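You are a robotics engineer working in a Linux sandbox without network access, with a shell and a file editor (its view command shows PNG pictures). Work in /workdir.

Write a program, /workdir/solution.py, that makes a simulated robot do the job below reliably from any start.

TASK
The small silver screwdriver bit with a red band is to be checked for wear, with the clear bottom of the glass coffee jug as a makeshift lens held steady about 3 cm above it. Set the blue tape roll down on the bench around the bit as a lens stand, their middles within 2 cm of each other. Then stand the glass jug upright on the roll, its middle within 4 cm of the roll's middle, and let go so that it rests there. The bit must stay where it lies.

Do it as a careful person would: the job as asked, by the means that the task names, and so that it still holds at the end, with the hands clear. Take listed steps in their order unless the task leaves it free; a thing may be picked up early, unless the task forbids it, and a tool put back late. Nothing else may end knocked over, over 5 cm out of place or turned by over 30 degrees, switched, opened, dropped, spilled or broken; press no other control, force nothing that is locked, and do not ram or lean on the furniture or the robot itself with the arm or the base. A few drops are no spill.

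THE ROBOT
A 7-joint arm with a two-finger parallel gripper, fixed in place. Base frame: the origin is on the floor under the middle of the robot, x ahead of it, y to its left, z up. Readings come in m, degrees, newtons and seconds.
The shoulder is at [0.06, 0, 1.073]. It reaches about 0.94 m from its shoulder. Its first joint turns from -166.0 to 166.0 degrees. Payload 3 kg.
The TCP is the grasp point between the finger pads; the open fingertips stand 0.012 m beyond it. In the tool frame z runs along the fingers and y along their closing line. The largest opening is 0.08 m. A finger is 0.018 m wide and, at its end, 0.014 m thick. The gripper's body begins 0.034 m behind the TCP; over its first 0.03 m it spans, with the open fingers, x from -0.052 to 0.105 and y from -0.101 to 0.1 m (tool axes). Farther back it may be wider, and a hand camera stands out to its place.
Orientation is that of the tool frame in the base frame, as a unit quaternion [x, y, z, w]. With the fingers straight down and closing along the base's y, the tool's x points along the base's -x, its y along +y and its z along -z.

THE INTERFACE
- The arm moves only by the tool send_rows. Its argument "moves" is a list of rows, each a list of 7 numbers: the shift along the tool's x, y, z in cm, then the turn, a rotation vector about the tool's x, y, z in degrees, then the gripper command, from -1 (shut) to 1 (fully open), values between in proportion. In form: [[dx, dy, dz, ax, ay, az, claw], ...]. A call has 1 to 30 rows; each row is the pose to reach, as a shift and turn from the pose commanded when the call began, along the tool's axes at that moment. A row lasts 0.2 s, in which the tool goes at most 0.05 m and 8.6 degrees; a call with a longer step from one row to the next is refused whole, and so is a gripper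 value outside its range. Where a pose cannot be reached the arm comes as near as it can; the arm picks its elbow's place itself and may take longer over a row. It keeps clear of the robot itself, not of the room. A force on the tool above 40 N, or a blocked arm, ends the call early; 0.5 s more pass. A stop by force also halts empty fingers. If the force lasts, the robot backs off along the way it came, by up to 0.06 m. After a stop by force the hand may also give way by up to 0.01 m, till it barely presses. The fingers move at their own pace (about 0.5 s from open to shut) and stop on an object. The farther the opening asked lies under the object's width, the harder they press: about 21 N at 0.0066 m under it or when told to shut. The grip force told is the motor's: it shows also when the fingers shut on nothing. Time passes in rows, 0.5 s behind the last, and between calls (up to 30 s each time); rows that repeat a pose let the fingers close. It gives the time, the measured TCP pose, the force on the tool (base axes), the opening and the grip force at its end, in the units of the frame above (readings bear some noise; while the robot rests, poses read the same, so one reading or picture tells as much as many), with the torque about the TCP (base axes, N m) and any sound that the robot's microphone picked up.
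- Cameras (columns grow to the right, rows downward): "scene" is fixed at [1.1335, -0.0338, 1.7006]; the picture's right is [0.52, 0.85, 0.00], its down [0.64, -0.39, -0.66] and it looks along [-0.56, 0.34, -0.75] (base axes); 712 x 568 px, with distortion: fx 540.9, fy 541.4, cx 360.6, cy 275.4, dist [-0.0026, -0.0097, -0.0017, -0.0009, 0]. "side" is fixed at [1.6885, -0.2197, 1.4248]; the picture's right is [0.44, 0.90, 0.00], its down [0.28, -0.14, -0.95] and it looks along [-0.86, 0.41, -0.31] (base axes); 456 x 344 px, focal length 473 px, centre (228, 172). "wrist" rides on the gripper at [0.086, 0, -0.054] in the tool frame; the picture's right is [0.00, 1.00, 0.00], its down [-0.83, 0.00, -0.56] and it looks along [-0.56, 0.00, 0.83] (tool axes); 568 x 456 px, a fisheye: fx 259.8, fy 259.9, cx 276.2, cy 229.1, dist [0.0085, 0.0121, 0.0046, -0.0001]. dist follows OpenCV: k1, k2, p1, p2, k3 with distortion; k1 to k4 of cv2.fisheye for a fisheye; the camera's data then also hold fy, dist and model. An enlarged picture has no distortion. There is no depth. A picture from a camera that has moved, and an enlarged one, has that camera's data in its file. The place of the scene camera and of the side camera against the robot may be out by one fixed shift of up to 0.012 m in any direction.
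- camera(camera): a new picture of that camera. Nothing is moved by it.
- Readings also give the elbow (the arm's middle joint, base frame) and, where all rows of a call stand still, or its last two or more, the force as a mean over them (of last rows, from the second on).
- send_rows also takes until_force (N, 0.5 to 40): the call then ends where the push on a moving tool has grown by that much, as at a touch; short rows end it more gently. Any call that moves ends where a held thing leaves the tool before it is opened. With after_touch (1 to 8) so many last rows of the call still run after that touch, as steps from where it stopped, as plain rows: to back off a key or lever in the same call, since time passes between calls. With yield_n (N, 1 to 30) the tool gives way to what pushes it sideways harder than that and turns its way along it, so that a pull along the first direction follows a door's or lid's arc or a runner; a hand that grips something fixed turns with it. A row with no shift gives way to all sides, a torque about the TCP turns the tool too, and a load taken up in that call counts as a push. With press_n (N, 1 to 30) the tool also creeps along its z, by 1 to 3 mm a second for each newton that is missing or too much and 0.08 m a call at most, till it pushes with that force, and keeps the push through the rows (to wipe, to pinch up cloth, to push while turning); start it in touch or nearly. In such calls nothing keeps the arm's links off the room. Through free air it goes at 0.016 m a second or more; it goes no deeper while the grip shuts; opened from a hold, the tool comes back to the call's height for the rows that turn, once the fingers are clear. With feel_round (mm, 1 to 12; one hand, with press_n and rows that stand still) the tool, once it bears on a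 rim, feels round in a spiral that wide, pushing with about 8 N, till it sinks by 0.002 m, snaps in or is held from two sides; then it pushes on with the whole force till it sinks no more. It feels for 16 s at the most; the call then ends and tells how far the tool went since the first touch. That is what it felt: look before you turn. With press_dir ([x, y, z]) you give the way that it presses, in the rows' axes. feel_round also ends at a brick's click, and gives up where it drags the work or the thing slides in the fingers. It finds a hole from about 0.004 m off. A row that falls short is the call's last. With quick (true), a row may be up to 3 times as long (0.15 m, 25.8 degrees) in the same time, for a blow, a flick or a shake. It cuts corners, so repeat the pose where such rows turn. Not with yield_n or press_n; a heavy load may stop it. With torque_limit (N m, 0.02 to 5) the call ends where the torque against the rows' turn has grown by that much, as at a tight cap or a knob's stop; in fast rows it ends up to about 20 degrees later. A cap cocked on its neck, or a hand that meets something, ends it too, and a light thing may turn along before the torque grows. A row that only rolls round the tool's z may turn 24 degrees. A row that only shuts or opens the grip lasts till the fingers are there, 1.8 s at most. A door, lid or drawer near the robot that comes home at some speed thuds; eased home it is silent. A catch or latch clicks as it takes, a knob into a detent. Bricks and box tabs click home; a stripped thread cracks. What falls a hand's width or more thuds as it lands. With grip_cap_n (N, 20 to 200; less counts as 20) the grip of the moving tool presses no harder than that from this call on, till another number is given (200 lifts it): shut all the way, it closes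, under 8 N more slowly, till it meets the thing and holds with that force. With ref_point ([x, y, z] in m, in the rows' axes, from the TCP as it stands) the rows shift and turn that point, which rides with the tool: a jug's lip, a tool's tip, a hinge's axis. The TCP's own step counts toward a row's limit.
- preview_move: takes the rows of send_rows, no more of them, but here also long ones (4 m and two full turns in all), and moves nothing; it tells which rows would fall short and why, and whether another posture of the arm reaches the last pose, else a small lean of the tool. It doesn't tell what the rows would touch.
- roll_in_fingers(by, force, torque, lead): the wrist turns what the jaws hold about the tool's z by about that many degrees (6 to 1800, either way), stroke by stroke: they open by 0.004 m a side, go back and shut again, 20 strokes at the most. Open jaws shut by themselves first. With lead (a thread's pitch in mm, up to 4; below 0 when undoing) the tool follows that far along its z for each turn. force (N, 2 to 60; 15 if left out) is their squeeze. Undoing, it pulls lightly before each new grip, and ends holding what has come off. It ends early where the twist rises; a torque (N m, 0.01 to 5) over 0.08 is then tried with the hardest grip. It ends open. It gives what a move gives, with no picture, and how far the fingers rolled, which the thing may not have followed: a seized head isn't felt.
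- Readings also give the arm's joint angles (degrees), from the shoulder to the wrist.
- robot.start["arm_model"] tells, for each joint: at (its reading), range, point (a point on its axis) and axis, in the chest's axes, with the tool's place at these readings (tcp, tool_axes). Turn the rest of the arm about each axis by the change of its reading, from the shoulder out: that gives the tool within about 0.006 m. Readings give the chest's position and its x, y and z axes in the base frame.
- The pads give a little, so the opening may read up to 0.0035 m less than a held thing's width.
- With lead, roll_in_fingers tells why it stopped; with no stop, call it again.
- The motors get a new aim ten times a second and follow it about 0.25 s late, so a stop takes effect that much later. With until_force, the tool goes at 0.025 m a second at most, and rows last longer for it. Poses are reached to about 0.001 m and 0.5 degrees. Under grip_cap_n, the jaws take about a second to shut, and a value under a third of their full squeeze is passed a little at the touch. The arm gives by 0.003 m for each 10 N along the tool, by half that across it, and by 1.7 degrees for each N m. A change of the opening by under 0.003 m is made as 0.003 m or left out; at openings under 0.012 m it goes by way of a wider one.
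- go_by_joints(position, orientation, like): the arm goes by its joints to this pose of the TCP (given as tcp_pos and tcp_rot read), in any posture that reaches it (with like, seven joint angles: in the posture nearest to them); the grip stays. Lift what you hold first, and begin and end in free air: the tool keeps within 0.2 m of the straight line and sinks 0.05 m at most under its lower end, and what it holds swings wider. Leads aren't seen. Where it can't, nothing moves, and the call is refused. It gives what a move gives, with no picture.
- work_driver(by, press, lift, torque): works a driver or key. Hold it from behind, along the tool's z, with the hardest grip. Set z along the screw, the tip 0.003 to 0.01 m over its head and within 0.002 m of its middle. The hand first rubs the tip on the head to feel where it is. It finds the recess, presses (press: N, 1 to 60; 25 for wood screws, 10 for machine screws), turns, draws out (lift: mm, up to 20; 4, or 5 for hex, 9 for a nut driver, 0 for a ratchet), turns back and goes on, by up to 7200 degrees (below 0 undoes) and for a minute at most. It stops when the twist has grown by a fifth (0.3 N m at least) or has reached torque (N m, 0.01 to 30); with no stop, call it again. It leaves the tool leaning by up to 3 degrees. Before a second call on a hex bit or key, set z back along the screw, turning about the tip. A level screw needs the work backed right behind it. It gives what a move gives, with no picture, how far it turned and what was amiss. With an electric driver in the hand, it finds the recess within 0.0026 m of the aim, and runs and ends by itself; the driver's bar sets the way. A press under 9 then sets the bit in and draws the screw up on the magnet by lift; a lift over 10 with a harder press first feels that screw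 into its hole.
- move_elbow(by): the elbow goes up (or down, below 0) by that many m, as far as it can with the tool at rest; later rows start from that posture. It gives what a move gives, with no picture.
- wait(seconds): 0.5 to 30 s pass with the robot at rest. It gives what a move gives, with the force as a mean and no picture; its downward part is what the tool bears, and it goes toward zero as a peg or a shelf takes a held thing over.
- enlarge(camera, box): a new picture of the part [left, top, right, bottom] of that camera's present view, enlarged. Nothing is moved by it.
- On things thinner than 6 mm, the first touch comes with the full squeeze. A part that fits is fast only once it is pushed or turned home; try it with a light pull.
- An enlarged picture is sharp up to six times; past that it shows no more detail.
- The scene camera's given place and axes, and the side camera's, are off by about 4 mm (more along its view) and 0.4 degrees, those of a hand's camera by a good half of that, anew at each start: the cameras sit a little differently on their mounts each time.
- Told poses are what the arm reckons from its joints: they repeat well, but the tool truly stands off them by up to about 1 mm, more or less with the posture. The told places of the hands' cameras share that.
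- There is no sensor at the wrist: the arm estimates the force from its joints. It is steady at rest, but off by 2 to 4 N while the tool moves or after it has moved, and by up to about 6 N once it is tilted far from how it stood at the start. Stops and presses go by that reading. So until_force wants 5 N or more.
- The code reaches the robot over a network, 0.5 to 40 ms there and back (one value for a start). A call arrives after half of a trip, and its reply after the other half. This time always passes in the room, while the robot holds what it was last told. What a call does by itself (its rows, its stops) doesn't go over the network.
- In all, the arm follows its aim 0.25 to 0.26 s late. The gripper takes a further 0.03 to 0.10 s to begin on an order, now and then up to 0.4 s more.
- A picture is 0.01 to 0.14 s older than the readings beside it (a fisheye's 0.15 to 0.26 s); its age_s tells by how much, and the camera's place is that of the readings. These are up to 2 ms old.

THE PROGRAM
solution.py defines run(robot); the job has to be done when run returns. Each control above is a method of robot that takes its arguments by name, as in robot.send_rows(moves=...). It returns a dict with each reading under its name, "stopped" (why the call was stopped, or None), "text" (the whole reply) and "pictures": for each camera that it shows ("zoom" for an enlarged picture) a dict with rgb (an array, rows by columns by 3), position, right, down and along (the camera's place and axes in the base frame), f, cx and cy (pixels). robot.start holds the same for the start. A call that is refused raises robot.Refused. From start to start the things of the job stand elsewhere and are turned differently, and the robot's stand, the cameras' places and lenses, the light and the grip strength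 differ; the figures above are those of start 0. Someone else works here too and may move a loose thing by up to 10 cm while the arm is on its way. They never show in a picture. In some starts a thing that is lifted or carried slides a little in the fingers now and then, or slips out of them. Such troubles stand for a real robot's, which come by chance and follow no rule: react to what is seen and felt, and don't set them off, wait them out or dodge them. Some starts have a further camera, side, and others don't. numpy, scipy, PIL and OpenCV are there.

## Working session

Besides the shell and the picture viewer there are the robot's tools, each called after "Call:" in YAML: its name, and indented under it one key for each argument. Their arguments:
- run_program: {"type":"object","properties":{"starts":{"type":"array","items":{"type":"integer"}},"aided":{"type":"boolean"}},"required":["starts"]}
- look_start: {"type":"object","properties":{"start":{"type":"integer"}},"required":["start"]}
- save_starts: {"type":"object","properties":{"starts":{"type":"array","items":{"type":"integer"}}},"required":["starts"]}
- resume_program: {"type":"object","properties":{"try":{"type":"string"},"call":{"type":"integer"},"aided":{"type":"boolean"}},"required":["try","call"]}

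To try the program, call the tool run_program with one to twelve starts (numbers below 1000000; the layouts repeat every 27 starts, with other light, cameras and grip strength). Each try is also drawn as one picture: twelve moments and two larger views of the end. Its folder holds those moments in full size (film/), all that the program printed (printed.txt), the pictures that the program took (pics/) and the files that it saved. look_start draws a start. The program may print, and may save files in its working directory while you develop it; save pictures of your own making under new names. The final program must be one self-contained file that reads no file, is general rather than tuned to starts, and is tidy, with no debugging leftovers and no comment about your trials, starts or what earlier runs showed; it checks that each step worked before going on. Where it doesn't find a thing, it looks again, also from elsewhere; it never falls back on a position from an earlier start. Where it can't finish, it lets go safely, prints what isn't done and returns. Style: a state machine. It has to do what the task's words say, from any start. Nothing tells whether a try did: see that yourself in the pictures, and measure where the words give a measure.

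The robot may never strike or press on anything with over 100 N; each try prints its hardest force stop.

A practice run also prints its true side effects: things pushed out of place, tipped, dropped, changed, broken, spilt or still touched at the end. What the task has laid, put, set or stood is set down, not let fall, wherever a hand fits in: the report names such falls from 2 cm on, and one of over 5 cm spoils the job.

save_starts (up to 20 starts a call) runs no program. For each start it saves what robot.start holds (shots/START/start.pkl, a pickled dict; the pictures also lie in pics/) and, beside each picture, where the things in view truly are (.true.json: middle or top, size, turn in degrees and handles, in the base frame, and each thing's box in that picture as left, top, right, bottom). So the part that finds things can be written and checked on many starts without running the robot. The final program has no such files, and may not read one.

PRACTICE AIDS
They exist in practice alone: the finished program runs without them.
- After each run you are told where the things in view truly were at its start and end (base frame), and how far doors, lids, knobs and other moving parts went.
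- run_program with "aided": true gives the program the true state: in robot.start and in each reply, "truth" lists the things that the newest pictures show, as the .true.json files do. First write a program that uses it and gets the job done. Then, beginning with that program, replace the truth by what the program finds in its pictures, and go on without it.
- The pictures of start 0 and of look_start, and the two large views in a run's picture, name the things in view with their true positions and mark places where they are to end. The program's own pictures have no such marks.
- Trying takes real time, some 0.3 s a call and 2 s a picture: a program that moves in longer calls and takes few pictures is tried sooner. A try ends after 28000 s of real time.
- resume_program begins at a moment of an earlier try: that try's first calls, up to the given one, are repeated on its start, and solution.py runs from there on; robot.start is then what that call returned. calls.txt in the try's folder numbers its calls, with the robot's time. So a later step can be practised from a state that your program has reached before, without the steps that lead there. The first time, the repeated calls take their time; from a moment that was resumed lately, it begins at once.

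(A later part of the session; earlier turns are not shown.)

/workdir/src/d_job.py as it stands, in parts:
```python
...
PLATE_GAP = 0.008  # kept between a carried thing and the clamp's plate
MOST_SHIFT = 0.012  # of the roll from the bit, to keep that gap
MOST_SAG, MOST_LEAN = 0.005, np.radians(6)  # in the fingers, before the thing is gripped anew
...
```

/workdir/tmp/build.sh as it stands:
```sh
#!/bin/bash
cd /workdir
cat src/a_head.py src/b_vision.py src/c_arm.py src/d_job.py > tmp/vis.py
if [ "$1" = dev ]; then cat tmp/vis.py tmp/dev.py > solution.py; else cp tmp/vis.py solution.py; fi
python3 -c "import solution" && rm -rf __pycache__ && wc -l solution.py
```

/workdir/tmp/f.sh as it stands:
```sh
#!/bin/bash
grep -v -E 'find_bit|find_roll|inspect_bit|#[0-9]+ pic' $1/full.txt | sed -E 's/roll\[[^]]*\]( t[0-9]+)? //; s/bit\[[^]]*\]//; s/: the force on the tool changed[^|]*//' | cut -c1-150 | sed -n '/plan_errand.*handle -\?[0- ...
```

Call:
run_program:
  starts: [74,81,69,46,58,64,75,101]
  aided: true

```text
start 74: the program ran to its end; ended at 96 s after 69 calls; force stops 0; side effects: none; picture: runs/011_start74/film.png
truly, at the start (base frame, m): painter's tape roll middle [0.586, 0.45, 0.878], turned -4.0 degrees; gluing bench top top [0.679, 0.297, 0.86], turned -45.0 degrees; coffee jug middle [0.906, 0.085, 0.926], turned -177.0 degrees; driver bit middle [0.802, 0.251, 0.863], turned 135.0 degrees
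truly, at the end (base frame, m): painter's tape roll middle [0.792, 0.24, 0.878], turned -1.0 degrees; gluing bench top top [0.679, 0.297, 0.86], turned -45.0 degrees; coffee jug middle [0.772, 0.244, 0.962], turned -168.0 degrees; driver bit middle [0.802, 0.251, 0.863], turned 135.0 degrees; frame clamp ram middle [0.794, 0.543, 0.911], slid to -0.0 (shut 0.0, open 0.035); frame clamp air valve middle [0.832, 0.62, 0.976], turned to -25.0 degrees (shut -25.0, open 25.0)
truly, parts that move: frame clamp ram slides from 0 (shut) to 35 (open) mm: -0 at the start, -0 to -0 on the way, -0 at the end; frame clamp air valve turns from -25 (shut) to 25 (open) degrees: -25 at the start, -25 to -25 on the way, -25 at the end; gluing bench middle drawer slides from 0 (shut) to 360 (open) mm: 0 at the start, 0 to 0 on the way, 0 at the end; edge bander lever turns from 0 (shut) to 60 (open) degrees: 0 at the start, 0 to 0 on the way, 0 at the end; gluing bench right drawer slides from 0 (shut) to 360 (open) mm: 0 at the start, 0 to 0 on the way, 0 at the end
carry: the tape roll has slid in the fingers
Done: the roll surrounds the bit, and the jug stands on the roll.
END roll[792 240 0] jug[794 249 36] bit[802 251 3] roll-bit 14.9 jug-roll 8.9

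start 81: the program ran to its end; ended at 109 s after 87 calls; force stops 0; side effects: none; picture: runs/011_start81/film.png
truly, at the start (base frame, m): painter's tape roll middle [0.601, 0.499, 0.878], turned -11.0 degrees; gluing bench top top [0.714, 0.332, 0.86], turned -45.0 degrees; coffee jug middle [0.893, 0.161, 0.926], turned 159.0 degrees; driver bit middle [0.741, 0.383, 0.863], turned 135.0 degrees
truly, at the end (base frame, m): painter's tape roll middle [0.729, 0.374, 0.878], turned -15.0 degrees; gluing bench top top [0.714, 0.332, 0.86], turned -45.0 degrees; coffee jug middle [0.712, 0.383, 0.962], turned 165.0 degrees; driver bit middle [0.741, 0.383, 0.863], turned 135.0 degrees; frame clamp ram middle [0.829, 0.578, 0.911], slid to -0.0 (shut 0.0, open 0.035); frame clamp air valve middle [0.867, 0.655, 0.976], turned to -25.0 degrees (shut -25.0, open 25.0); gluing bench middle drawer middle [0.696, 0.483, 0.718], slid to 0.0 (shut 0.0, open 0.36)
truly, parts that move: frame clamp ram slides from 0 (shut) to 35 (open) mm: -0 at the start, -0 to -0 on the way, -0 at the end; frame clamp air valve turns from -25 (shut) to 25 (open) degrees: -25 at the start, -25 to -25 on the way, -25 at the end; gluing bench middle drawer slides from 0 (shut) to 360 (open) mm: 0 at the start, 0 to 0 on the way, 0 at the end; edge bander lever turns from 0 (shut) to 60 (open) degrees: 0 at the start, 0 to 0 on the way, 0 at the end; gluing bench left drawer slides from 0 (shut) to 360 (open) mm: 0 at the start, 0 to 0 on the way, 0 at the end; gluing bench right drawer slides from 0 (shut) to 360 (open) mm: 0 at the start, 0 to 0 on the way, 0 at the end
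carry: the tape roll has slid in the fingers
carry: the tape roll has slid in the fingers
Done: the roll surrounds the bit, and the jug stands on the roll.
END roll[729 374 0] jug[734 377 36] bit[741 383 3] roll-bit 15.0 jug-roll 5.7

start 69: the program ran to its end; ended at 71 s after 51 calls; force stops 0; side effects: none; picture: runs/011_start69/film.png
truly, at the start (base frame, m): painter's tape roll middle [0.085, 0.743, 0.878], turned -44.0 degrees; gluing bench top top [0.22, 0.74, 0.86], turned 0.0 degrees; coffee jug middle [0.495, 0.783, 0.926], turned 0.0 degrees; driver bit middle [0.221, 0.742, 0.863], turned 180.0 degrees
truly, at the end (base frame, m): painter's tape roll middle [0.22, 0.739, 0.878], turned -43.0 degrees; gluing bench top top [0.22, 0.74, 0.86], turned 0.0 degrees; coffee jug middle [0.239, 0.739, 0.962], turned -5.0 degrees; driver bit middle [0.221, 0.742, 0.863], turned 180.0 degrees; frame clamp ram middle [0.127, 0.995, 0.911], slid to -0.0 (shut 0.0, open 0.035); frame clamp air valve middle [0.1, 1.076, 0.976], turned to -25.0 degrees (shut -25.0, open 25.0); gluing bench middle drawer middle [0.1, 0.834, 0.718], slid to 0.0 (shut 0.0, open 0.36)
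truly, parts that move: frame clamp ram slides from 0 (shut) to 35 (open) mm: -0 at the start, -0 to -0 on the way, -0 at the end; frame clamp air valve turns from -25 (shut) to 25 (open) degrees: -25 at the start, -25 to -25 on the way, -25 at the end; gluing bench middle drawer slides from 0 (shut) to 360 (open) mm: 0 at the start, 0 to 0 on the way, 0 at the end; gluing bench right drawer slides from 0 (shut) to 360 (open) mm: 0 at the start, 0 to 0 on the way, 0 at the end
Done: the roll surrounds the bit, and the jug stands on the roll.
END roll[220 739 0] jug[217 741 36] bit[221 742 3] roll-bit 3.2 jug-roll 3.9

start 46: the program ran to its end; ended at 73 s after 59 calls; force stops 0; side effects: none; picture: runs/011_start46/film.png
truly, at the start (base frame, m): painter's tape roll middle [0.539, 0.481, 0.878], turned 172.0 degrees; gluing bench top top [0.679, 0.368, 0.86], turned -45.0 degrees; coffee jug middle [0.868, 0.163, 0.926], turned -134.0 degrees; driver bit middle [0.731, 0.36, 0.863], turned 135.0 degrees
truly, at the end (base frame, m): painter's tape roll middle [0.729, 0.357, 0.878], turned 174.0 degrees; gluing bench top top [0.679, 0.368, 0.86], turned -45.0 degrees; coffee jug middle [0.718, 0.339, 0.962], turned -126.0 degrees; driver bit middle [0.731, 0.36, 0.863], turned 135.0 degrees; frame clamp ram middle [0.794, 0.613, 0.911], slid to -0.0 (shut 0.0, open 0.035); frame clamp air valve middle [0.832, 0.69, 0.976], turned to -25.0 degrees (shut -25.0, open 25.0); gluing bench middle drawer middle [0.66, 0.519, 0.718], slid to 0.0 (shut 0.0, open 0.36)
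truly, parts that move: frame clamp ram slides from 0 (shut) to 35 (open) mm: -0 at the start, -0 to -0 on the way, -0 at the end; frame clamp air valve turns from -25 (shut) to 25 (open) degrees: -25 at the start, -25 to -25 on the way, -25 at the end; gluing bench middle drawer slides from 0 (shut) to 360 (open) mm: 0 at the start, 0 to 0 on the way, 0 at the end; edge bander lever turns from 0 (shut) to 60 (open) degrees: 0 at the start, 0 to 0 on the way, 0 at the end; gluing bench left drawer slides from 0 (shut) to 360 (open) mm: 0 at the start, 0 to 0 on the way, 0 at the end; gluing bench right drawer slides from 0 (shut) to 360 (open) mm: 0 at the start, 0 to 0 on the way, 0 at the end
grip: the tape roll is not where it was
Done: the roll surrounds the bit, and the jug stands on the roll.
END roll[729 357 0] jug[731 357 36] bit[731 360 3] roll-bit 3.6 jug-roll 2.2

start 58: the program ran to its end; ended at 65 s after 50 calls; force stops 0; side effects: none; picture: runs/011_start58/film.png
truly, at the start (base frame, m): painter's tape roll middle [0.514, 0.524, 0.878], turned 118.0 degrees; gluing bench top top [0.679, 0.368, 0.86], turned -45.0 degrees; coffee jug middle [0.855, 0.199, 0.926], turned -61.0 degrees; driver bit middle [0.727, 0.394, 0.863], turned 135.0 degrees
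truly, at the end (base frame, m): painter's tape roll middle [0.721, 0.389, 0.878], turned 116.0 degrees; gluing bench top top [0.679, 0.368, 0.86], turned -45.0 degrees; coffee jug middle [0.726, 0.369, 0.962], turned -58.0 degrees; driver bit middle [0.727, 0.394, 0.863], turned 135.0 degrees; frame clamp ram middle [0.794, 0.613, 0.911], slid to -0.0 (shut 0.0, open 0.035); frame clamp air valve middle [0.832, 0.69, 0.976], turned to -25.0 degrees (shut -25.0, open 25.0); gluing bench middle drawer middle [0.66, 0.519, 0.718], slid to 0.0 (shut 0.0, open 0.36)
truly, parts that move: frame clamp ram slides from 0 (shut) to 35 (open) mm: -0 at the start, -0 to -0 on the way, -0 at the end; frame clamp air valve turns from -25 (shut) to 25 (open) degrees: -25 at the start, -25 to -25 on the way, -25 at the end; gluing bench middle drawer slides from 0 (shut) to 360 (open) mm: 0 at the start, 0 to 0 on the way, 0 at the end; edge bander lever turns from 0 (shut) to 60 (open) degrees: 0 at the start, 0 to 0 on the way, 0 at the end; gluing bench left drawer slides from 0 (shut) to 360 (open) mm: 0 at the start, 0 to 0 on the way, 0 at the end; gluing bench right drawer slides from 0 (shut) to 360 (open) mm: 0 at the start, 0 to 0 on the way, 0 at the end
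Done: the roll surrounds the bit, and the jug stands on the roll.
END roll[721 389 0] jug[714 388 36] bit[727 394 3] roll-bit 7.8 jug-roll 7.0

start 64: the program ran to its end; ended at 85 s after 68 calls; force stops 0; side effects: none; picture: runs/011_start64/film.png
truly, at the start (base frame, m): painter's tape roll middle [0.48, 0.404, 0.878], turned -9.0 degrees; gluing bench top top [0.644, 0.261, 0.86], turned -45.0 degrees; coffee jug middle [0.839, 0.075, 0.926], turned 132.0 degrees; driver bit middle [0.611, 0.325, 0.863], turned 135.0 degrees
truly, at the end (base frame, m): painter's tape roll middle [0.607, 0.326, 0.878], turned -15.0 degrees; gluing bench top top [0.644, 0.261, 0.86], turned -45.0 degrees; coffee jug middle [0.59, 0.338, 0.962], turned 131.0 degrees; driver bit middle [0.611, 0.325, 0.863], turned 135.0 degrees; frame clamp ram middle [0.758, 0.507, 0.911], slid to -0.0 (shut 0.0, open 0.035); frame clamp air valve middle [0.796, 0.584, 0.976], turned to -25.0 degrees (shut -25.0, open 25.0); gluing bench middle drawer middle [0.625, 0.413, 0.718], slid to 0.0 (shut 0.0, open 0.36); edge bander plug middle [0.518, 0.702, 0.922], turned -45.0 degrees
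truly, parts that move: frame clamp ram slides from 0 (shut) to 35 (open) mm: -0 at the start, -0 to -0 on the way, -0 at the end; frame clamp air valve turns from -25 (shut) to 25 (open) degrees: -25 at the start, -25 to -25 on the way, -25 at the end; gluing bench middle drawer slides from 0 (shut) to 360 (open) mm: 0 at the start, 0 to 0 on the way, 0 at the end; gluing bench left drawer slides from 0 (shut) to 360 (open) mm: 0 at the start, 0 to 0 on the way, 0 at the end; gluing bench right drawer slides from 0 (shut) to 360 (open) mm: 0 at the start, 0 to 0 on the way, 0 at the end
carry: the tape roll has slid in the fingers
Done: the roll surrounds the bit, and the jug stands on the roll.
END roll[607 326 0] jug[605 321 36] bit[611 325 3] roll-bit 4.1 jug-roll 5.5

start 75: the program ran to its end; ended at 67 s after 49 calls; force stops 0; side effects: none; picture: runs/011_start75/film.png
truly, at the start (base frame, m): painter's tape roll middle [0.508, 0.501, 0.878], turned 163.0 degrees; gluing bench top top [0.679, 0.368, 0.86], turned -45.0 degrees; coffee jug middle [0.809, 0.237, 0.926], turned 129.0 degrees; driver bit middle [0.662, 0.438, 0.863], turned 135.0 degrees
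truly, at the end (base frame, m): painter's tape roll middle [0.66, 0.438, 0.878], turned 164.0 degrees; gluing bench top top [0.679, 0.368, 0.86], turned -45.0 degrees; coffee jug middle [0.642, 0.454, 0.962], turned 127.0 degrees; driver bit middle [0.662, 0.438, 0.863], turned 135.0 degrees; frame clamp ram middle [0.794, 0.613, 0.911], slid to -0.0 (shut 0.0, open 0.035); frame clamp air valve middle [0.832, 0.69, 0.976], turned to -25.0 degrees (shut -25.0, open 25.0); gluing bench middle drawer middle [0.66, 0.519, 0.718], slid to 0.0 (shut 0.0, open 0.36); edge bander plug middle [0.554, 0.808, 0.922], turned -45.0 degrees
truly, parts that move: frame clamp ram slides from 0 (shut) to 35 (open) mm: -0 at the start, -0 to -0 on the way, -0 at the end; frame clamp air valve turns from -25 (shut) to 25 (open) degrees: -25 at the start, -25 to -25 on the way, -25 at the end; gluing bench middle drawer slides from 0 (shut) to 360 (open) mm: 0 at the start, 0 to 0 on the way, 0 at the end; gluing bench left drawer slides from 0 (shut) to 360 (open) mm: 0 at the start, 0 to 0 on the way, 0 at the end; gluing bench right drawer slides from 0 (shut) to 360 (open) mm: 0 at the start, 0 to 0 on the way, 0 at the end
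Done: the roll surrounds the bit, and the jug stands on the roll.
END roll[660 438 0] jug[656 436 36] bit[662 438 3] roll-bit 2.0 jug-roll 4.9

start 101: the program ran to its end; ended at 92 s after 62 calls; force stops 0; side effects: none; picture: runs/011_start101/film.png
truly, at the start (base frame, m): painter's tape roll middle [0.586, 0.45, 0.878], turned -4.0 degrees; gluing bench top top [0.679, 0.297, 0.86], turned -45.0 degrees; coffee jug middle [0.906, 0.084, 0.926], turned -177.0 degrees; driver bit middle [0.802, 0.251, 0.863], turned 135.0 degrees
truly, at the end (base frame, m): painter's tape roll middle [0.788, 0.243, 0.878], turned -3.0 degrees; gluing bench top top [0.679, 0.297, 0.86], turned -45.0 degrees; coffee jug middle [0.764, 0.24, 0.962], turned -168.0 degrees; driver bit middle [0.802, 0.251, 0.863], turned 135.0 degrees; frame clamp ram middle [0.794, 0.543, 0.911], slid to -0.0 (shut 0.0, open 0.035); frame clamp air valve middle [0.832, 0.619, 0.976], turned to -25.0 degrees (shut -25.0, open 25.0)
truly, parts that move: frame clamp ram slides from 0 (shut) to 35 (open) mm: -0 at the start, -0 to -0 on the way, -0 at the end; frame clamp air valve turns from -25 (shut) to 25 (open) degrees: -25 at the start, -25 to -25 on the way, -25 at the end; gluing bench middle drawer slides from 0 (shut) to 360 (open) mm: 0 at the start, 0 to 0 on the way, 0 at the end; edge bander lever turns from 0 (shut) to 60 (open) degrees: 0 at the start, 0 to 0 on the way, 0 at the end; gluing bench left drawer slides from 0 (shut) to 360 (open) mm: 0 at the start, 0 to 0 on the way, 0 at the end; gluing bench right drawer slides from 0 (shut) to 360 (open) mm: 0 at the start, 0 to 0 on the way, 0 at the end
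grip: the tape roll is not where it was
Done: the roll surrounds the bit, and the jug stands on the roll.
END roll[788 243 0] jug[786 245 36] bit[802 251 3] roll-bit 16.1 jug-roll 2.6
```

```bash
cd /workdir && tmp/f.sh runs/011_start74 | head -50; for s in 81 69 46 64 75 101; do echo == $s; tmp/f.sh runs/011_start$s | grep -E 'plan_err|fit_|slide' | cut -c7-90 | head -9; done; grep -h plate_edge runs/0{07,08,09,11}_*/full.txt | awk '{print $NF}' | sort -n | head -30 | tr '\n' ' '
```

```text
      plan_errand tilt -26 heading 185 side 101 handle 182
  #46  63.0 grip/travel/move                 tcp[817 99 210] w41.9 F[ 0  3 -1]  | jug[928 86 0]  
  #47  67.6 grip/travel/move                 tcp[910 134 210] w41.9 F[1 2 0]  | jug[928 86 0]  
  #48  68.5 grip/travel/move                 tcp[920 135 170] w41.9 F[0 1 2]  | jug[928 86 0]  
      fit_standing err[1 -3 -0] fit 0.90 sh 0.81 tilt 1.5
  #50  69.5 grip/move                        tcp[921 132 170] w41.9 F[1 2 0]  | jug[928 86 0]  
  #51  72.2 grip/lower                       tcp[921 132 118] w41.9 F[2 2 3]  | jug[928 86 0]  
      fit_standing err[1 -2 -0] fit 0.94 sh 0.75 tilt 1.0
  #53  74.0 grip/jaws                        tcp[921 131 119] w4.6 F[1 3 1]  | jug[935 82 3] t4  
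      fit_loosely err[2 -10 -4] fit 0.93 sh 0.61 tilt 5.6
  #55  75.3 carry/bring/move                 tcp[921 132 137] w4.6 F[ 1  4 -3]  | jug[935 83 21] t4  
      fit_loosely err[2 -10 -4] fit 0.93 sh 0.61 tilt 5.5
      slide [0 -0 -0] sag 0.4 lean 0.1 foot err [2 -10 -3]
  #57  76.9 carry/bring/move                 tcp[872 184 137] w4.6 F[ 1  1 -2]  | jug[886 135 20] t4  
      fit_loosely err[3 -8 -2] fit 0.90 sh 0.61 tilt 4.8
      slide [1 3 1] sag -1.4 lean 1.0 foot err [3 -8 -2]
  #59  78.4 cross/bring/move                 tcp[871 182 165] w4.6 F[ 0  2 -2]  | jug[885 133 49] t4  
      fit_loosely err[2 -11 -4] fit 0.96 sh 0.61 tilt 5.8
      slide [0 -1 -1] sag 1.3 lean 0.1 foot err [2 -11 -3]
  #61  80.8 cross/bring/move                 tcp[776 302 180] w4.3 F[ 1  1 -3]  | jug[792 254 62] t4  
      fit_loosely err[4 -9 -4] fit 0.91 sh 0.62 tilt 5.0
      slide [3 3 -3] sag 1.8 lean 2.3 foot err [4 -9 -3]
  #63  82.0 set_down/bring/move              tcp[773 299 181] w4.3 F[ 2  2 -2]  | jug[789 251 62] t4  
  #64  84.9 set_down/lower_onto/lower        tcp[773 298 157] w4.3 F[1 2 0] stopped in row 11| jug[789 251 38] t4  
  #65  86.7 set_down/let_go/jaws             tcp[773 298 157] w42.2 F[1 2 0]  | jug[794 249 36]  
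  #66  87.6 set_down/let_go/rise/move        tcp[773 298 207] w42.2 F[0 3 0]  | jug[794 249 36]  
  #67  91.7 enexpr>/look_down_on/travel/move tcp[759 261 270] w79.9 F[ 2  1 -1]  | jug[794 249 36]  
  #68  95.9 enexpr>/look_down_on/travel/move tcp[792 242 271] w79.9 F[1 3 0]  | jug[794 249 36]  
      find_jug err[-1 3 0] fit 0.88 sh 1.00 tilt 1.2 herr 0
Done: the roll surrounds the bit, and the jug stands on the roll.
== 81
plan_errand tilt -26 heading 180 side 100 handle 160
fit_standing err[0 1 -0] fit 0.96 sh 0.82 tilt 1.9
fit_standing err[1 1 -0] fit 0.90 sh 0.77 tilt 1.4
fit_loosely err[1 -6 -4] fit 0.99 sh 0.61 tilt 4.5
fit_loosely err[1 -6 -4] fit 0.98 sh 0.63 tilt 4.3
slide [0 -0 -0] sag 0.2 lean 0.2 foot err [1 -6 -2]
fit_loosely err[2 -6 -4] fit 0.98 sh 0.63 tilt 4.7
slide [1 -1 -0] sag 0.7 lean 0.4 foot err [2 -6 -2]
fit_loosely err[1 -7 -5] fit 0.97 sh 0.64 tilt 4.7
== 69
plan_errand tilt -28 heading 140 side -68 handle 2
fit_standing err[3 -1 -0] fit 0.95 sh 0.82 tilt 1.6
fit_standing err[3 -1 -0] fit 0.86 sh 0.77 tilt 1.1
fit_loosely err[2 -0 -3] fit 0.75 sh 0.63 tilt 1.2
fit_loosely err[1 1 -3] fit 0.82 sh 0.63 tilt 1.6
slide [-0 1 0] sag 0.3 lean 0.4 foot err [1 1 -1]
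fit_loosely err[2 -0 -3] fit 0.84 sh 0.63 tilt 1.4
slide [0 1 0] sag -0.2 lean 0.3 foot err [2 -0 -0]
fit_loosely err[2 -0 -3] fit 0.80 sh 0.63 tilt 1.4
== 46
plan_errand tilt 14 heading 25 side 127 handle 224
fit_standing err[3 1 -0] fit 0.90 sh 0.96 tilt 1.2
fit_standing err[2 1 -0] fit 0.88 sh 0.71 tilt 0.4
fit_loosely err[5 -0 -0] fit 0.94 sh 0.61 tilt 2.7
fit_loosely err[6 -1 -1] fit 0.91 sh 0.61 tilt 3.5
slide [1 -1 1] sag 0.1 lean 0.8 foot err [6 -1 -2]
fit_loosely err[6 -1 0] fit 0.92 sh 0.63 tilt 3.7
slide [1 -2 1] sag -0.2 lean 0.7 foot err [6 -1 -2]
fit_loosely err[6 -2 0] fit 0.93 sh 0.63 tilt 3.8
== 64
plan_errand tilt 0 heading 105 side -161 handle 132
fit_standing err[1 -0 -0] fit 0.81 sh 0.87 tilt 1.0
fit_standing err[2 0 -0] fit 0.89 sh 0.81 tilt 1.3
fit_loosely err[5 3 -2] fit 0.80 sh 0.63 tilt 1.8
fit_loosely err[7 3 -1] fit 0.76 sh 0.63 tilt 2.2
slide [1 0 0] sag 0.2 lean 0.3 foot err [7 3 -1]
fit_loosely err[7 2 -2] fit 0.91 sh 0.64 tilt 2.7
slide [2 -1 -0] sag 0.5 lean 0.8 foot err [7 2 -1]
fit_loosely err[4 3 -1] fit 0.85 sh 0.62 tilt 1.7
== 75
plan_errand tilt 0 heading 90 side -164 handle 128
fit_standing err[-1 -2 -0] fit 0.87 sh 0.87 tilt 0.9
fit_standing err[-1 -1 -0] fit 0.84 sh 0.81 tilt 1.0
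fit_loosely err[4 1 -2] fit 0.89 sh 0.64 tilt 2.9
fit_loosely err[5 1 -2] fit 0.90 sh 0.63 tilt 3.5
slide [1 0 0] sag -0.1 lean 0.4 foot err [5 1 -1]
fit_loosely err[5 1 -3] fit 0.92 sh 0.63 tilt 3.4
slide [0 -0 0] sag -0.2 lean 0.4 foot err [5 1 -2]
fit_loosely err[4 2 -2] fit 0.89 sh 0.63 tilt 3.0
== 101
plan_errand tilt -24 heading 185 side 101 handle 184
fit_standing err[1 1 -0] fit 0.97 sh 0.84 tilt 1.8
fit_standing err[0 1 -0] fit 0.90 sh 0.73 tilt 0.9
fit_loosely err[4 -6 2] fit 0.90 sh 0.61 tilt 5.4
fit_loosely err[3 -6 1] fit 0.88 sh 0.61 tilt 5.0
slide [-1 -2 -1] sag 1.5 lean 0.6 foot err [3 -6 -4]
fit_loosely err[3 -8 0] fit 0.91 sh 0.61 tilt 5.2
slide [-1 -2 -2] sag 2.7 lean 0.8 foot err [3 -8 -5]
fit_loosely err[2 -7 0] fit 0.93 sh 0.61 tilt 4.9
51.1 51.3 51.4 51.8 51.9 52.2 52.4 52.6 52.6 55.6 55.6 56.7 58.2 66.4 68.2 68.6 68.9 69.4 70.0 76.9 77.0 77.1 77.6 79.2 79.5 79.6 85.1 85.3 91.1 100.9 
```

View /workdir/runs/011_start74/film.png

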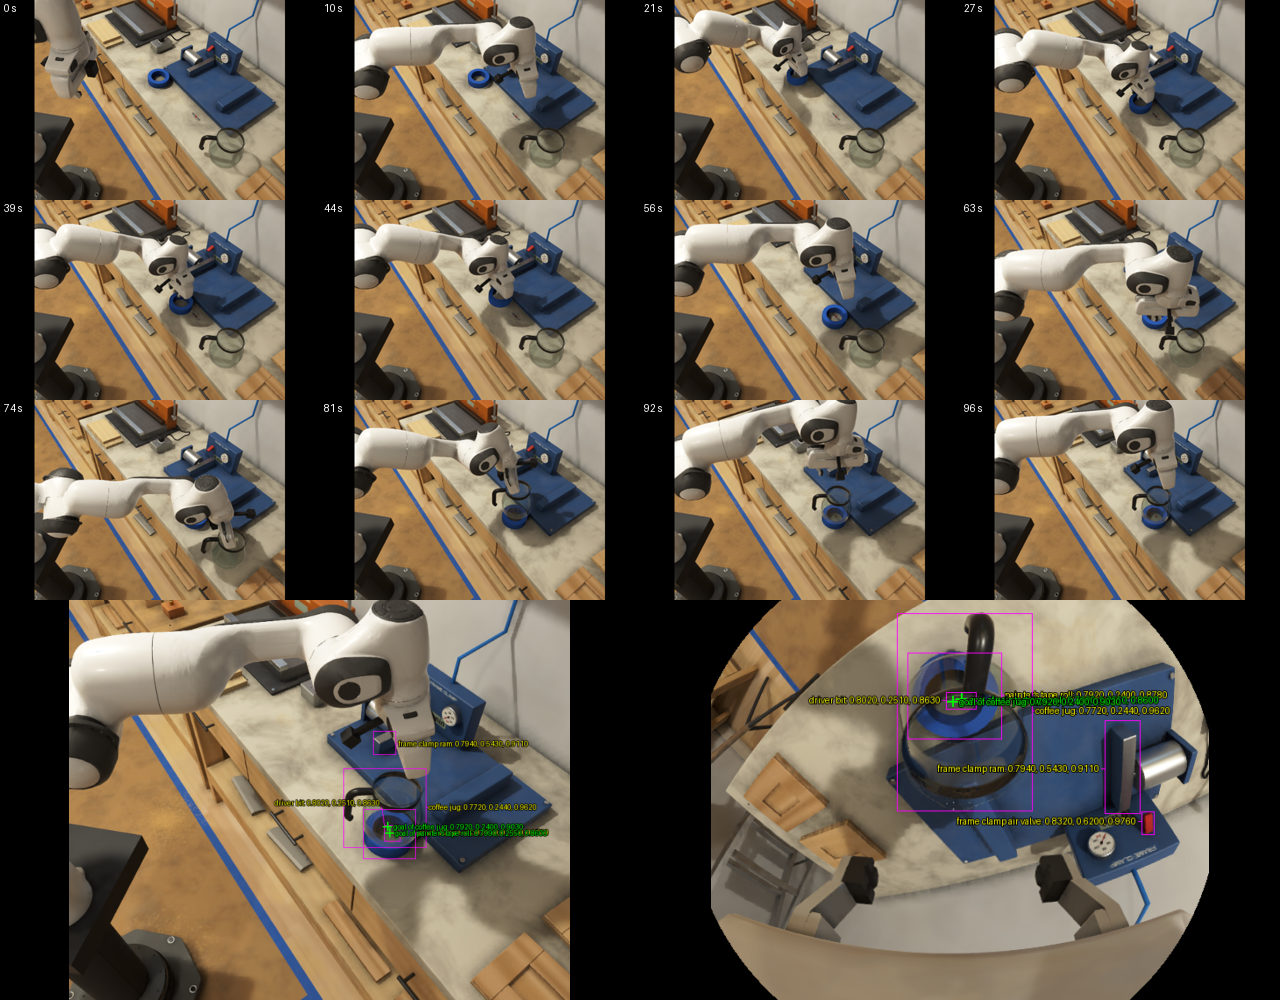

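```bash
cd /workdir && sed -i 's/^MOST_SHIFT = 0.012 /MOST_SHIFT = 0.0105 /' src/d_job.py && tmp/build.sh dev && cat tmp/faults.py >> solution.py && cat >> solution.py <<'E'
FAULTS={'0.40270.0766':('drop','tape roll',0.5),'0.36740.3868':('drop','tape roll',0.45),
'0.38390.2435':'park','0.35690.2027':('drop','tape roll',0.55),'0.3987-0.1307':('drop','tape roll',0.75)}
E
python3 -c "import solution"; rm -rf __pycache__; python3 - <<'E'
import pickle
print([n for n in range(40) if 'side' not in pickle.load(open(f'/workdir/shots/{n}/start.pkl','rb'))['pictures']])
E
```

```text
993 solution.py
[]
```

Call:
run_program:
  starts: [30,31,27,26,28]
  aided: true

```text
start 30: the program ran to its end; ended at 81 s after 70 calls; force stops 0; side effects: none; picture: runs/012_start30/film.png
truly, at the start (base frame, m): painter's tape roll middle [0.468, 0.471, 0.878], turned 102.0 degrees; gluing bench top top [0.679, 0.297, 0.86], turned -45.0 degrees; coffee jug middle [0.767, 0.223, 0.926], turned -89.0 degrees; driver bit middle [0.635, 0.398, 0.863], turned 135.0 degrees
truly, at the end (base frame, m): painter's tape roll middle [0.632, 0.396, 0.878], turned 105.0 degrees; gluing bench top top [0.679, 0.297, 0.86], turned -45.0 degrees; coffee jug middle [0.627, 0.376, 0.962], turned -88.0 degrees; driver bit middle [0.635, 0.398, 0.863], turned 135.0 degrees; frame clamp ram middle [0.794, 0.543, 0.911], slid to -0.0 (shut 0.0, open 0.035); frame clamp air valve middle [0.832, 0.619, 0.976], turned to -25.0 degrees (shut -25.0, open 25.0); edge bander plug middle [0.554, 0.737, 0.922], turned -45.0 degrees; gluing bench middle drawer middle [0.66, 0.448, 0.718], slid to 0.0 (shut 0.0, open 0.36)
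truly, parts that move: frame clamp ram slides from 0 (shut) to 35 (open) mm: -0 at the start, -0 to -0 on the way, -0 at the end; frame clamp air valve turns from -25 (shut) to 25 (open) degrees: -25 at the start, -25 to -25 on the way, -25 at the end; gluing bench middle drawer slides from 0 (shut) to 360 (open) mm: 0 at the start, 0 to 0 on the way, 0 at the end; edge bander lever turns from 0 (shut) to 60 (open) degrees: 0 at the start, 0 to 0 on the way, 0 at the end; gluing bench left drawer slides from 0 (shut) to 360 (open) mm: 0 at the start, 0 to 0 on the way, 0 at the end
MODE ('drop', 'tape roll', 0.5) 0.40270.0766
set_down: the tape roll slipped out of the fingers
Done: the roll surrounds the bit, and the jug stands on the roll.
END roll[632 396 0] jug[626 398 36] bit[635 398 3] roll-bit 3.6 jug-roll 6.3

start 31: the program ran to its end; ended at 86 s after 70 calls; force stops 0; side effects: none; picture: runs/012_start31/film.png
truly, at the start (base frame, m): painter's tape roll middle [0.514, 0.524, 0.878], turned 118.0 degrees; gluing bench top top [0.679, 0.368, 0.86], turned -45.0 degrees; coffee jug middle [0.855, 0.198, 0.926], turned -61.0 degrees; driver bit middle [0.727, 0.393, 0.863], turned 135.0 degrees
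truly, at the end (base frame, m): painter's tape roll middle [0.719, 0.387, 0.878], turned 116.0 degrees; gluing bench top top [0.679, 0.368, 0.86], turned -45.0 degrees; coffee jug middle [0.728, 0.368, 0.962], turned -62.0 degrees; driver bit middle [0.727, 0.393, 0.863], turned 135.0 degrees; frame clamp ram middle [0.794, 0.613, 0.911], slid to -0.0 (shut 0.0, open 0.035); frame clamp air valve middle [0.832, 0.69, 0.976], turned to -25.0 degrees (shut -25.0, open 25.0); gluing bench middle drawer middle [0.66, 0.519, 0.718], slid to 0.0 (shut 0.0, open 0.36)
truly, parts that move: frame clamp ram slides from 0 (shut) to 35 (open) mm: -0 at the start, -0 to -0 on the way, -0 at the end; frame clamp air valve turns from -25 (shut) to 25 (open) degrees: -25 at the start, -25 to -25 on the way, -25 at the end; gluing bench middle drawer slides from 0 (shut) to 360 (open) mm: 0 at the start, 0 to 0 on the way, 0 at the end; edge bander lever turns from 0 (shut) to 60 (open) degrees: 0 at the start, 0 to 0 on the way, 0 at the end; gluing bench left drawer slides from 0 (shut) to 360 (open) mm: 0 at the start, 0 to 0 on the way, 0 at the end; gluing bench right drawer slides from 0 (shut) to 360 (open) mm: 0 at the start, 0 to 0 on the way, 0 at the end
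MODE ('drop', 'tape roll', 0.45) 0.36740.3868
set_down: the tape roll slipped out of the fingers
Done: the roll surrounds the bit, and the jug stands on the roll.
END roll[719 387 0] jug[717 388 36] bit[727 393 3] roll-bit 10.0 jug-roll 1.8

start 27: the program ran to its end; ended at 170 s after 117 calls; force stops 0; side effects: none; picture: runs/012_start27/film.png
truly, at the start (base frame, m): painter's tape roll middle [0.601, 0.499, 0.878], turned -11.0 degrees; gluing bench top top [0.714, 0.332, 0.86], turned -45.0 degrees; coffee jug middle [0.893, 0.161, 0.926], turned 159.0 degrees; driver bit middle [0.741, 0.384, 0.863], turned 135.0 degrees
truly, at the end (base frame, m): painter's tape roll middle [0.731, 0.375, 0.878], turned -14.0 degrees; gluing bench top top [0.714, 0.332, 0.86], turned -45.0 degrees; coffee jug middle [0.714, 0.383, 0.962], turned 167.0 degrees; driver bit middle [0.741, 0.384, 0.863], turned 135.0 degrees; frame clamp ram middle [0.829, 0.578, 0.911], slid to -0.0 (shut 0.0, open 0.035); frame clamp air valve middle [0.867, 0.655, 0.976], turned to -25.0 degrees (shut -25.0, open 25.0); gluing bench middle drawer middle [0.696, 0.484, 0.718], slid to 0.0 (shut 0.0, open 0.36)
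truly, parts that move: frame clamp ram slides from 0 (shut) to 35 (open) mm: -0 at the start, -0 to -0 on the way, -0 at the end; frame clamp air valve turns from -25 (shut) to 25 (open) degrees: -25 at the start, -25 to -25 on the way, -25 at the end; gluing bench middle drawer slides from 0 (shut) to 360 (open) mm: 0 at the start, 0 to 0 on the way, 0 at the end; edge bander lever turns from 0 (shut) to 60 (open) degrees: 0 at the start, 0 to 0 on the way, 0 at the end; gluing bench left drawer slides from 0 (shut) to 360 (open) mm: 0 at the start, 0 to 0 on the way, 0 at the end; gluing bench right drawer slides from 0 (shut) to 360 (open) mm: 0 at the start, 0 to 0 on the way, 0 at the end
MODE park 0.38390.2435
carry: the tape roll has slid in the fingers
Done: the roll surrounds the bit, and the jug stands on the roll.
END roll[731 375 0] jug[736 378 36] bit[741 384 3] roll-bit 13.5 jug-roll 5.7

start 26: the program ran to its end; ended at 91 s after 83 calls; force stops 0; side effects: none; picture: runs/012_start26/film.png
truly, at the start (base frame, m): painter's tape roll middle [0.544, 0.488, 0.878], turned -50.0 degrees; gluing bench top top [0.644, 0.332, 0.86], turned -45.0 degrees; coffee jug middle [0.833, 0.15, 0.926], turned -140.0 degrees; driver bit middle [0.611, 0.398, 0.863], turned 135.0 degrees
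truly, at the end (base frame, m): painter's tape roll middle [0.611, 0.399, 0.878], turned -63.0 degrees; gluing bench top top [0.644, 0.332, 0.86], turned -45.0 degrees; coffee jug middle [0.594, 0.386, 0.962], turned -140.0 degrees; driver bit middle [0.611, 0.398, 0.863], turned 135.0 degrees; frame clamp ram middle [0.758, 0.578, 0.911], slid to -0.0 (shut 0.0, open 0.035); frame clamp air valve middle [0.796, 0.655, 0.976], turned to -25.0 degrees (shut -25.0, open 25.0); gluing bench middle drawer middle [0.625, 0.483, 0.718], slid to 0.0 (shut 0.0, open 0.36); edge bander plug middle [0.518, 0.773, 0.922], turned -45.0 degrees
truly, parts that move: frame clamp ram slides from 0 (shut) to 35 (open) mm: -0 at the start, -0 to -0 on the way, -0 at the end; frame clamp air valve turns from -25 (shut) to 25 (open) degrees: -25 at the start, -25 to -25 on the way, -25 at the end; gluing bench middle drawer slides from 0 (shut) to 360 (open) mm: 0 at the start, 0 to 0 on the way, 0 at the end; edge bander lever turns from 0 (shut) to 60 (open) degrees: 0 at the start, 0 to 0 on the way, 0 at the end; gluing bench left drawer slides from 0 (shut) to 360 (open) mm: 0 at the start, 0 to 0 on the way, 0 at the end; gluing bench right drawer slides from 0 (shut) to 360 (open) mm: 0 at the start, 0 to 0 on the way, 0 at the end
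MODE ('drop', 'tape roll', 0.55) 0.35690.2027
grip: the tape roll is not where it was
set_down: the tape roll slipped out of the fingers
Done: the roll surrounds the bit, and the jug stands on the roll.
END roll[611 399 0] jug[611 400 36] bit[611 398 3] roll-bit 1.0 jug-roll 1.5

start 28: the program ran to its end; ended at 123 s after 106 calls; force stops 0; side effects: painter's tape roll was let fall 4 cm into its place; picture: runs/012_start28/film.png
truly, at the start (base frame, m): painter's tape roll middle [0.522, 0.472, 0.878], turned 55.0 degrees; gluing bench top top [0.679, 0.297, 0.86], turned -45.0 degrees; coffee jug middle [0.856, 0.09, 0.926], turned -135.0 degrees; driver bit middle [0.68, 0.272, 0.863], turned 135.0 degrees
truly, at the end (base frame, m): painter's tape roll middle [0.678, 0.271, 0.878], turned 45.0 degrees; gluing bench top top [0.679, 0.297, 0.86], turned -45.0 degrees; coffee jug middle [0.659, 0.257, 0.962], turned -139.0 degrees; driver bit middle [0.68, 0.272, 0.863], turned 135.0 degrees; frame clamp ram middle [0.794, 0.543, 0.911], slid to -0.0 (shut 0.0, open 0.035); frame clamp air valve middle [0.832, 0.619, 0.976], turned to -25.0 degrees (shut -25.0, open 25.0); gluing bench middle drawer middle [0.66, 0.448, 0.718], slid to 0.0 (shut 0.0, open 0.36)
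truly, parts that move: frame clamp ram slides from 0 (shut) to 35 (open) mm: -0 at the start, -0 to -0 on the way, -0 at the end; frame clamp air valve turns from -25 (shut) to 25 (open) degrees: -25 at the start, -25 to -25 on the way, -25 at the end; gluing bench middle drawer slides from 0 (shut) to 360 (open) mm: 0 at the start, 0 to 0 on the way, 0 at the end; edge bander lever turns from 0 (shut) to 60 (open) degrees: 0 at the start, 0 to 0 on the way, 0 at the end; gluing bench left drawer slides from 0 (shut) to 360 (open) mm: 0 at the start, 0 to 0 on the way, 0 at the end; gluing bench right drawer slides from 0 (shut) to 360 (open) mm: 0 at the start, 0 to 0 on the way, 0 at the end
MODE ('drop', 'tape roll', 0.75) 0.3987-0.1307
carry: the tape roll has slid in the fingers
carry: the tape roll has slid in the fingers
set_down: the tape roll slipped out of the fingers
Done: the roll surrounds the bit, and the jug stands on the roll.
END roll[678 271 0] jug[676 272 36] bit[680 272 3] roll-bit 2.2 jug-roll 2.2
```

```bash
cd /workdir && tmp/build.sh && awk 'length>120{print FILENAME": "FNR": "length}' solution.py; python3 -m pyflakes solution.py 2>&1 | head; python3 - <<'E'
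import pickle,json,numpy as np
S=set()
for n in range(40):
    s=pickle.load(open(f'/workdir/shots/{n}/start.pkl','rb'))
    t=[x for x in json.load(open(f'/workdir/shots/{n}/pics/000_scene.true.json'))['things'] if x['name']=='gluing bench top']
    S.add((tuple(np.round(s['chest position'],3)+0),tuple(np.round(s['arm_model']['point'][0],3)+0),t and round([v for k,v in t[0].items() if k in('top','centre')][0][2],3)))
print(S)
E
sed -n '/^# -* moving/,/^class Load/p' solution.py; sed -n '/    # ---- letting go/,$p' solution.py
```

```text
938 solution.py
python3.13: No module named pyflakes
{((np.float64(0.0), np.float64(0.0), np.float64(1.073)), (np.float64(0.06), np.float64(0.0), np.float64(0.0)), 0.86)}
# ---------------------------------------------------------------------------- moving

SHOULDER = np.array([0.06, 0.0, 1.073])
WRIST_BACK, WRIST_ASIDE = 0.207, 0.088  # the wrist's centre, from the TCP
WRIST_REACH = 0.71  # from the shoulder, with the elbow still a little bent
WRIST_TURNS = np.radians([-100, 190])  # of the hand against the outward heading, short of the joint's stops
HAND_CAMERA = np.array([0.086, 0.0, -0.054])  # in the tool frame
FULL_OPENING = 0.08
MOST_ROWS = 30
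TRAVEL = BENCH + 0.21  # the fingers pass over everything within reach at this height
TOUCH_FORCE = 7


class Trouble(Exception):
    """A step did not work."""


def outward(point):
    """The heading from the shoulder to the point."""
    return bearing(point - SHOULDER)


def tool_axes(heading, tilt):
    """Fingers down, their tips leaning towards the heading by tilt, the camera on the opposite side."""
    x = -np.cos(tilt) * level(heading) - np.sin(tilt) * UP
    z = np.sin(tilt) * level(heading) - np.cos(tilt) * UP
    return np.column_stack([x, np.cross(z, x), z])


def wrist_turn(tcp, axes):
    """How far the hand is turned from the outward heading, the way round that the wrist allows."""
    return wrap(bearing(-axes[:, 0]) - outward(tcp) - WRIST_TURNS.mean()) + WRIST_TURNS.mean()


def in_reach(tcp, axes):
    wrist = tcp - WRIST_BACK * axes[:, 2] - SHOULDER
    along = wrist @ axes[:, 2]
    return np.hypot(along, np.linalg.norm(wrist - along * axes[:, 2]) - WRIST_ASIDE) <= WRIST_REACH


def can_take(tcp, axes):
    return WRIST_TURNS[0] <= wrist_turn(tcp, axes) <= WRIST_TURNS[1] and in_reach(tcp, axes)


def drawn_in(tcp, axes):
    """The place, moved towards the shoulder as far as it takes to reach it."""
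    while not in_reach(tcp, axes):
        tcp = tcp - 0.005 * level(outward(tcp))
    return tcp


class Arm:
    """Straight moves of the tool, the jaws and the cameras."""

    def __init__(self, robot):
        self.robot = robot
        self.opening = FULL_OPENING
        self.read(robot.start)

    def read(self, reply):
        self.tcp = np.array(reply["tcp_pos"], float)
        self.axes = Rotation.from_quat(reply["tcp_rot"]).as_matrix()
        self.width = reply["width"]

    def to_tool(self, point):
        return (point - self.tcp) @ self.axes

    def to_base(self, point):
        return self.tcp + self.axes @ point

    def view(self, camera="wrist", reply=None):
        picture = (reply or self.robot.camera(camera=camera))["pictures"][camera]
        return View(picture, (self.tcp, self.axes, self.width) if camera == "wrist" else None)

    def send(self, motions, **options):
        """Run the rows with the present opening; gives the reason if they were stopped."""
        claw = 2 * self.opening / FULL_OPENING - 1
        reply = self.robot.send_rows(moves=[[*map(float, motion), claw] for motion in motions], **options)
        self.read(reply)
        return reply["stopped"]

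    def jaws(self, opening):
        self.opening = opening
        self.send(np.zeros((3, 6)))

    def move(self, tcp, axes=None, step=0.03, climb=1.0):
        """Go to the pose, starting and ending gently.

        step is the mean length of a row; the height changes within the share climb of the way.
        """
        way = tcp - self.tcp
        turn = np.zeros(3) if axes is None else Rotation.from_matrix(self.axes.T @ axes).as_rotvec(degrees=True)
        count = max(2, int(np.ceil(max(np.linalg.norm(way) / step, np.linalg.norm(turn) / 5))))
        if count > MOST_ROWS:
            self.move(self.tcp + way / 2, self.axes @ Rotation.from_rotvec(turn / 2, degrees=True).as_matrix(), step)
            return self.move(tcp, axes, step)
        shares = (1 - np.cos(np.pi * np.arange(1, count + 1) / count))[:, None] / 2
        shifts = np.minimum(shares / [1, 1, climb], 1) * way
        stopped = self.send(np.hstack([100 * shifts @ self.axes, shares * turn]))
        if np.linalg.norm(self.tcp - tcp) > 0.008:
            raise Trouble(f"the arm did not arrive ({stopped})")

    def lower(self, z, step):
        """Go straight down to the height, or until something is touched; tells whether it was."""
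        shift = self.to_tool(at_height(self.tcp, z))
        count = int(np.clip(np.ceil(np.linalg.norm(shift) / step), 1, MOST_ROWS))
        shares = np.arange(1, count + 1) / count
        return self.send(shares[:, None] * np.r_[100 * shift, 0, 0, 0], until_force=TOUCH_FORCE) is not None

    def rise(self, height):
        """Go straight up, and a little towards the shoulder where the reach calls for it."""
        self.move(drawn_in(self.tcp + UP * height, self.axes))

    def travel(self, tcp, axes):
        """Go to the pose by way of the travelling height, making a wide turn of the hand in two halves."""
        if self.tcp[2] < TRAVEL - 0.005:
            self.rise(TRAVEL - self.tcp[2])
        turns = [wrist_turn(self.tcp, self.axes), wrist_turn(tcp, axes)]
        if np.ptp(turns) > np.radians(110):
            midway = at_height((self.tcp + tcp) / 2, max(self.tcp[2], tcp[2]))
            upright = tool_axes(outward(midway) + np.mean(turns), 0)
            self.move(drawn_in(midway - 0.02 * level(outward(midway)), upright), upright)
        if tcp[2] < TRAVEL:
            self.move(drawn_in(at_height(tcp, TRAVEL), axes), axes)
        self.move(tcp, axes)

    def look_down_on(self, spot, veer=0.0, z=TRAVEL):
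        """The hand camera's view from above the spot; veer turns the hand to see it from aside."""
        axes = tool_axes(outward(spot) + veer, np.radians(10))
        self.opening = FULL_OPENING
        self.travel(drawn_in(at_height(spot, z), axes), axes)
        return self.view()


# ---------------------------------------------------------------------------- handling

# How a thing is seen and handled. wall: radius of the pinched wall; grip, hover: the TCP's
# height over the foot; widths: what the jaws read on that wall; veers, tilts: what the hand may
# take, in degrees; berth: how far from its goal it stays while low; crossing: its height from there on.
Kind = namedtuple("Kind", "name cue tube radius wall grip hover opening widths veers tilts berth crossing")
TAPE_ROLL = Kind("tape roll", "blue", ROLL, radius=ROLL.outer, wall=0.0465, grip=0.021, hover=0.065,
                 opening=0.048, widths=(0.014, 0.028), veers=range(-30, 31, 5), tilts=range(0, 21, 2),
                 berth=0.095, crossing=BENCH + 0.046)
GLASS_JUG = Kind("glass jug", "dark", COLLAR, radius=JUG_RADIUS, wall=0.0485, grip=0.119, hover=0.17,
                 opening=0.042, widths=(0.0015, 0.014), veers=range(-60, 191, 5), tilts=range(-36, 37, 2),
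                 berth=0.15, crossing=BENCH + 0.06)

STAND_TOP = BENCH + ROLL.high
CARRYING = BENCH + 0.018  # height of a carried thing on its way
RAISED = STAND_TOP + 0.01  # and at the berth
PLATE_GAP = 0.008  # kept between a carried thing and the clamp's plate
MOST_SHIFT = 0.0105  # of the roll from the bit, to keep that gap
MOST_SAG, MOST_LEAN = 0.005, np.radians(6)  # in the fingers, before the thing is gripped anew
CAMERA_ROOM = 0.05  # kept between the hand camera and the jug's handle
CONTACT = 0.004  # a foot this close to a surface counts as on it

# One thing to be taken elsewhere: the tool's axes, and the way from the thing's middle to the fingers.
Errand = namedtuple("Errand", "kind thing goal axes side")


def plan_errand(kind, thing, goal, heading, pinch_cost):
    """The most upright pinch on the thing's wall that the arm can take at both ends of the way.

    A tilt that lowers the hand camera costs more than one that raises it.
    """
    options = []
    for veer, tilt in product(np.radians(kind.veers), kind.tilts):
        axes = tool_axes(heading + veer, np.radians(tilt))
        for side in (axes[:, 1], -axes[:, 1]):
            cost = max(1.4 * tilt, -tilt) + 8 * abs(np.sin(veer)) + abs(veer) + pinch_cost(axes, side)
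            places = (foot + side * kind.wall + UP * z for foot in (thing.foot, goal) for z in (kind.hover, kind.grip))
            if np.isfinite(cost) and all(can_take(place, axes) for place in places):
                options.append((cost, Errand(kind, thing, goal, axes, side)))
    if not options:
        raise Trouble(f"the {kind.name} is out of reach")
    return min(options, key=lambda option: option[0])[1]


def fit_loosely(view, kind, foot, axis, drops):
    """The best fit of a thing that may lean, or be lower than expected by one of the drops."""
    cue = getattr(view, kind.cue)
    fits = [fit_tube(view, cue, kind.tube, foot - UP * drop, axis, loose=True) for drop in drops]
    return max(fits, key=lambda seen: seen.fit * (seen.shown > 0.3))


class Load:
    # ---- letting go

    def free_hand(self):
        """Put a load down where that is safe, open the fingers and take them out of the way."""
        load = self.load
        if load is not None and load.held:
            if apart(load.foot, self.errand.goal) > load.kind.berth - 0.03:
                load.bring(self.clear_of_plate(load.foot, load.kind.radius), max(load.lowest, BENCH + CONTACT))
            elif apart(load.foot, load.rest) > 0.03:
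                load.bring(load.foot, max(load.lowest, RAISED))
                load.bring(load.rest, load.lowest)
            height = self.arm.to_base(load.seat)[2] - load.rest[2]
            self.arm.lower(self.arm.tcp[2] - height - CONTACT, step=0.003)
        if self.errand is not None and self.arm.tcp[2] < TRAVEL - 0.005:
            self.let_go()

    def let_go(self):
        kind = self.errand.kind
        if self.load is not None and kind is TAPE_ROLL:
            self.roll = at_height(self.load.foot, BENCH)
        elif self.load is not None:
            self.jug = at_height(self.load.foot, BENCH)
        self.arm.jaws(kind.opening)
        self.load = None
        self.arm.rise(kind.hover - kind.grip)


def run(robot):
    Job(robot).run()
```

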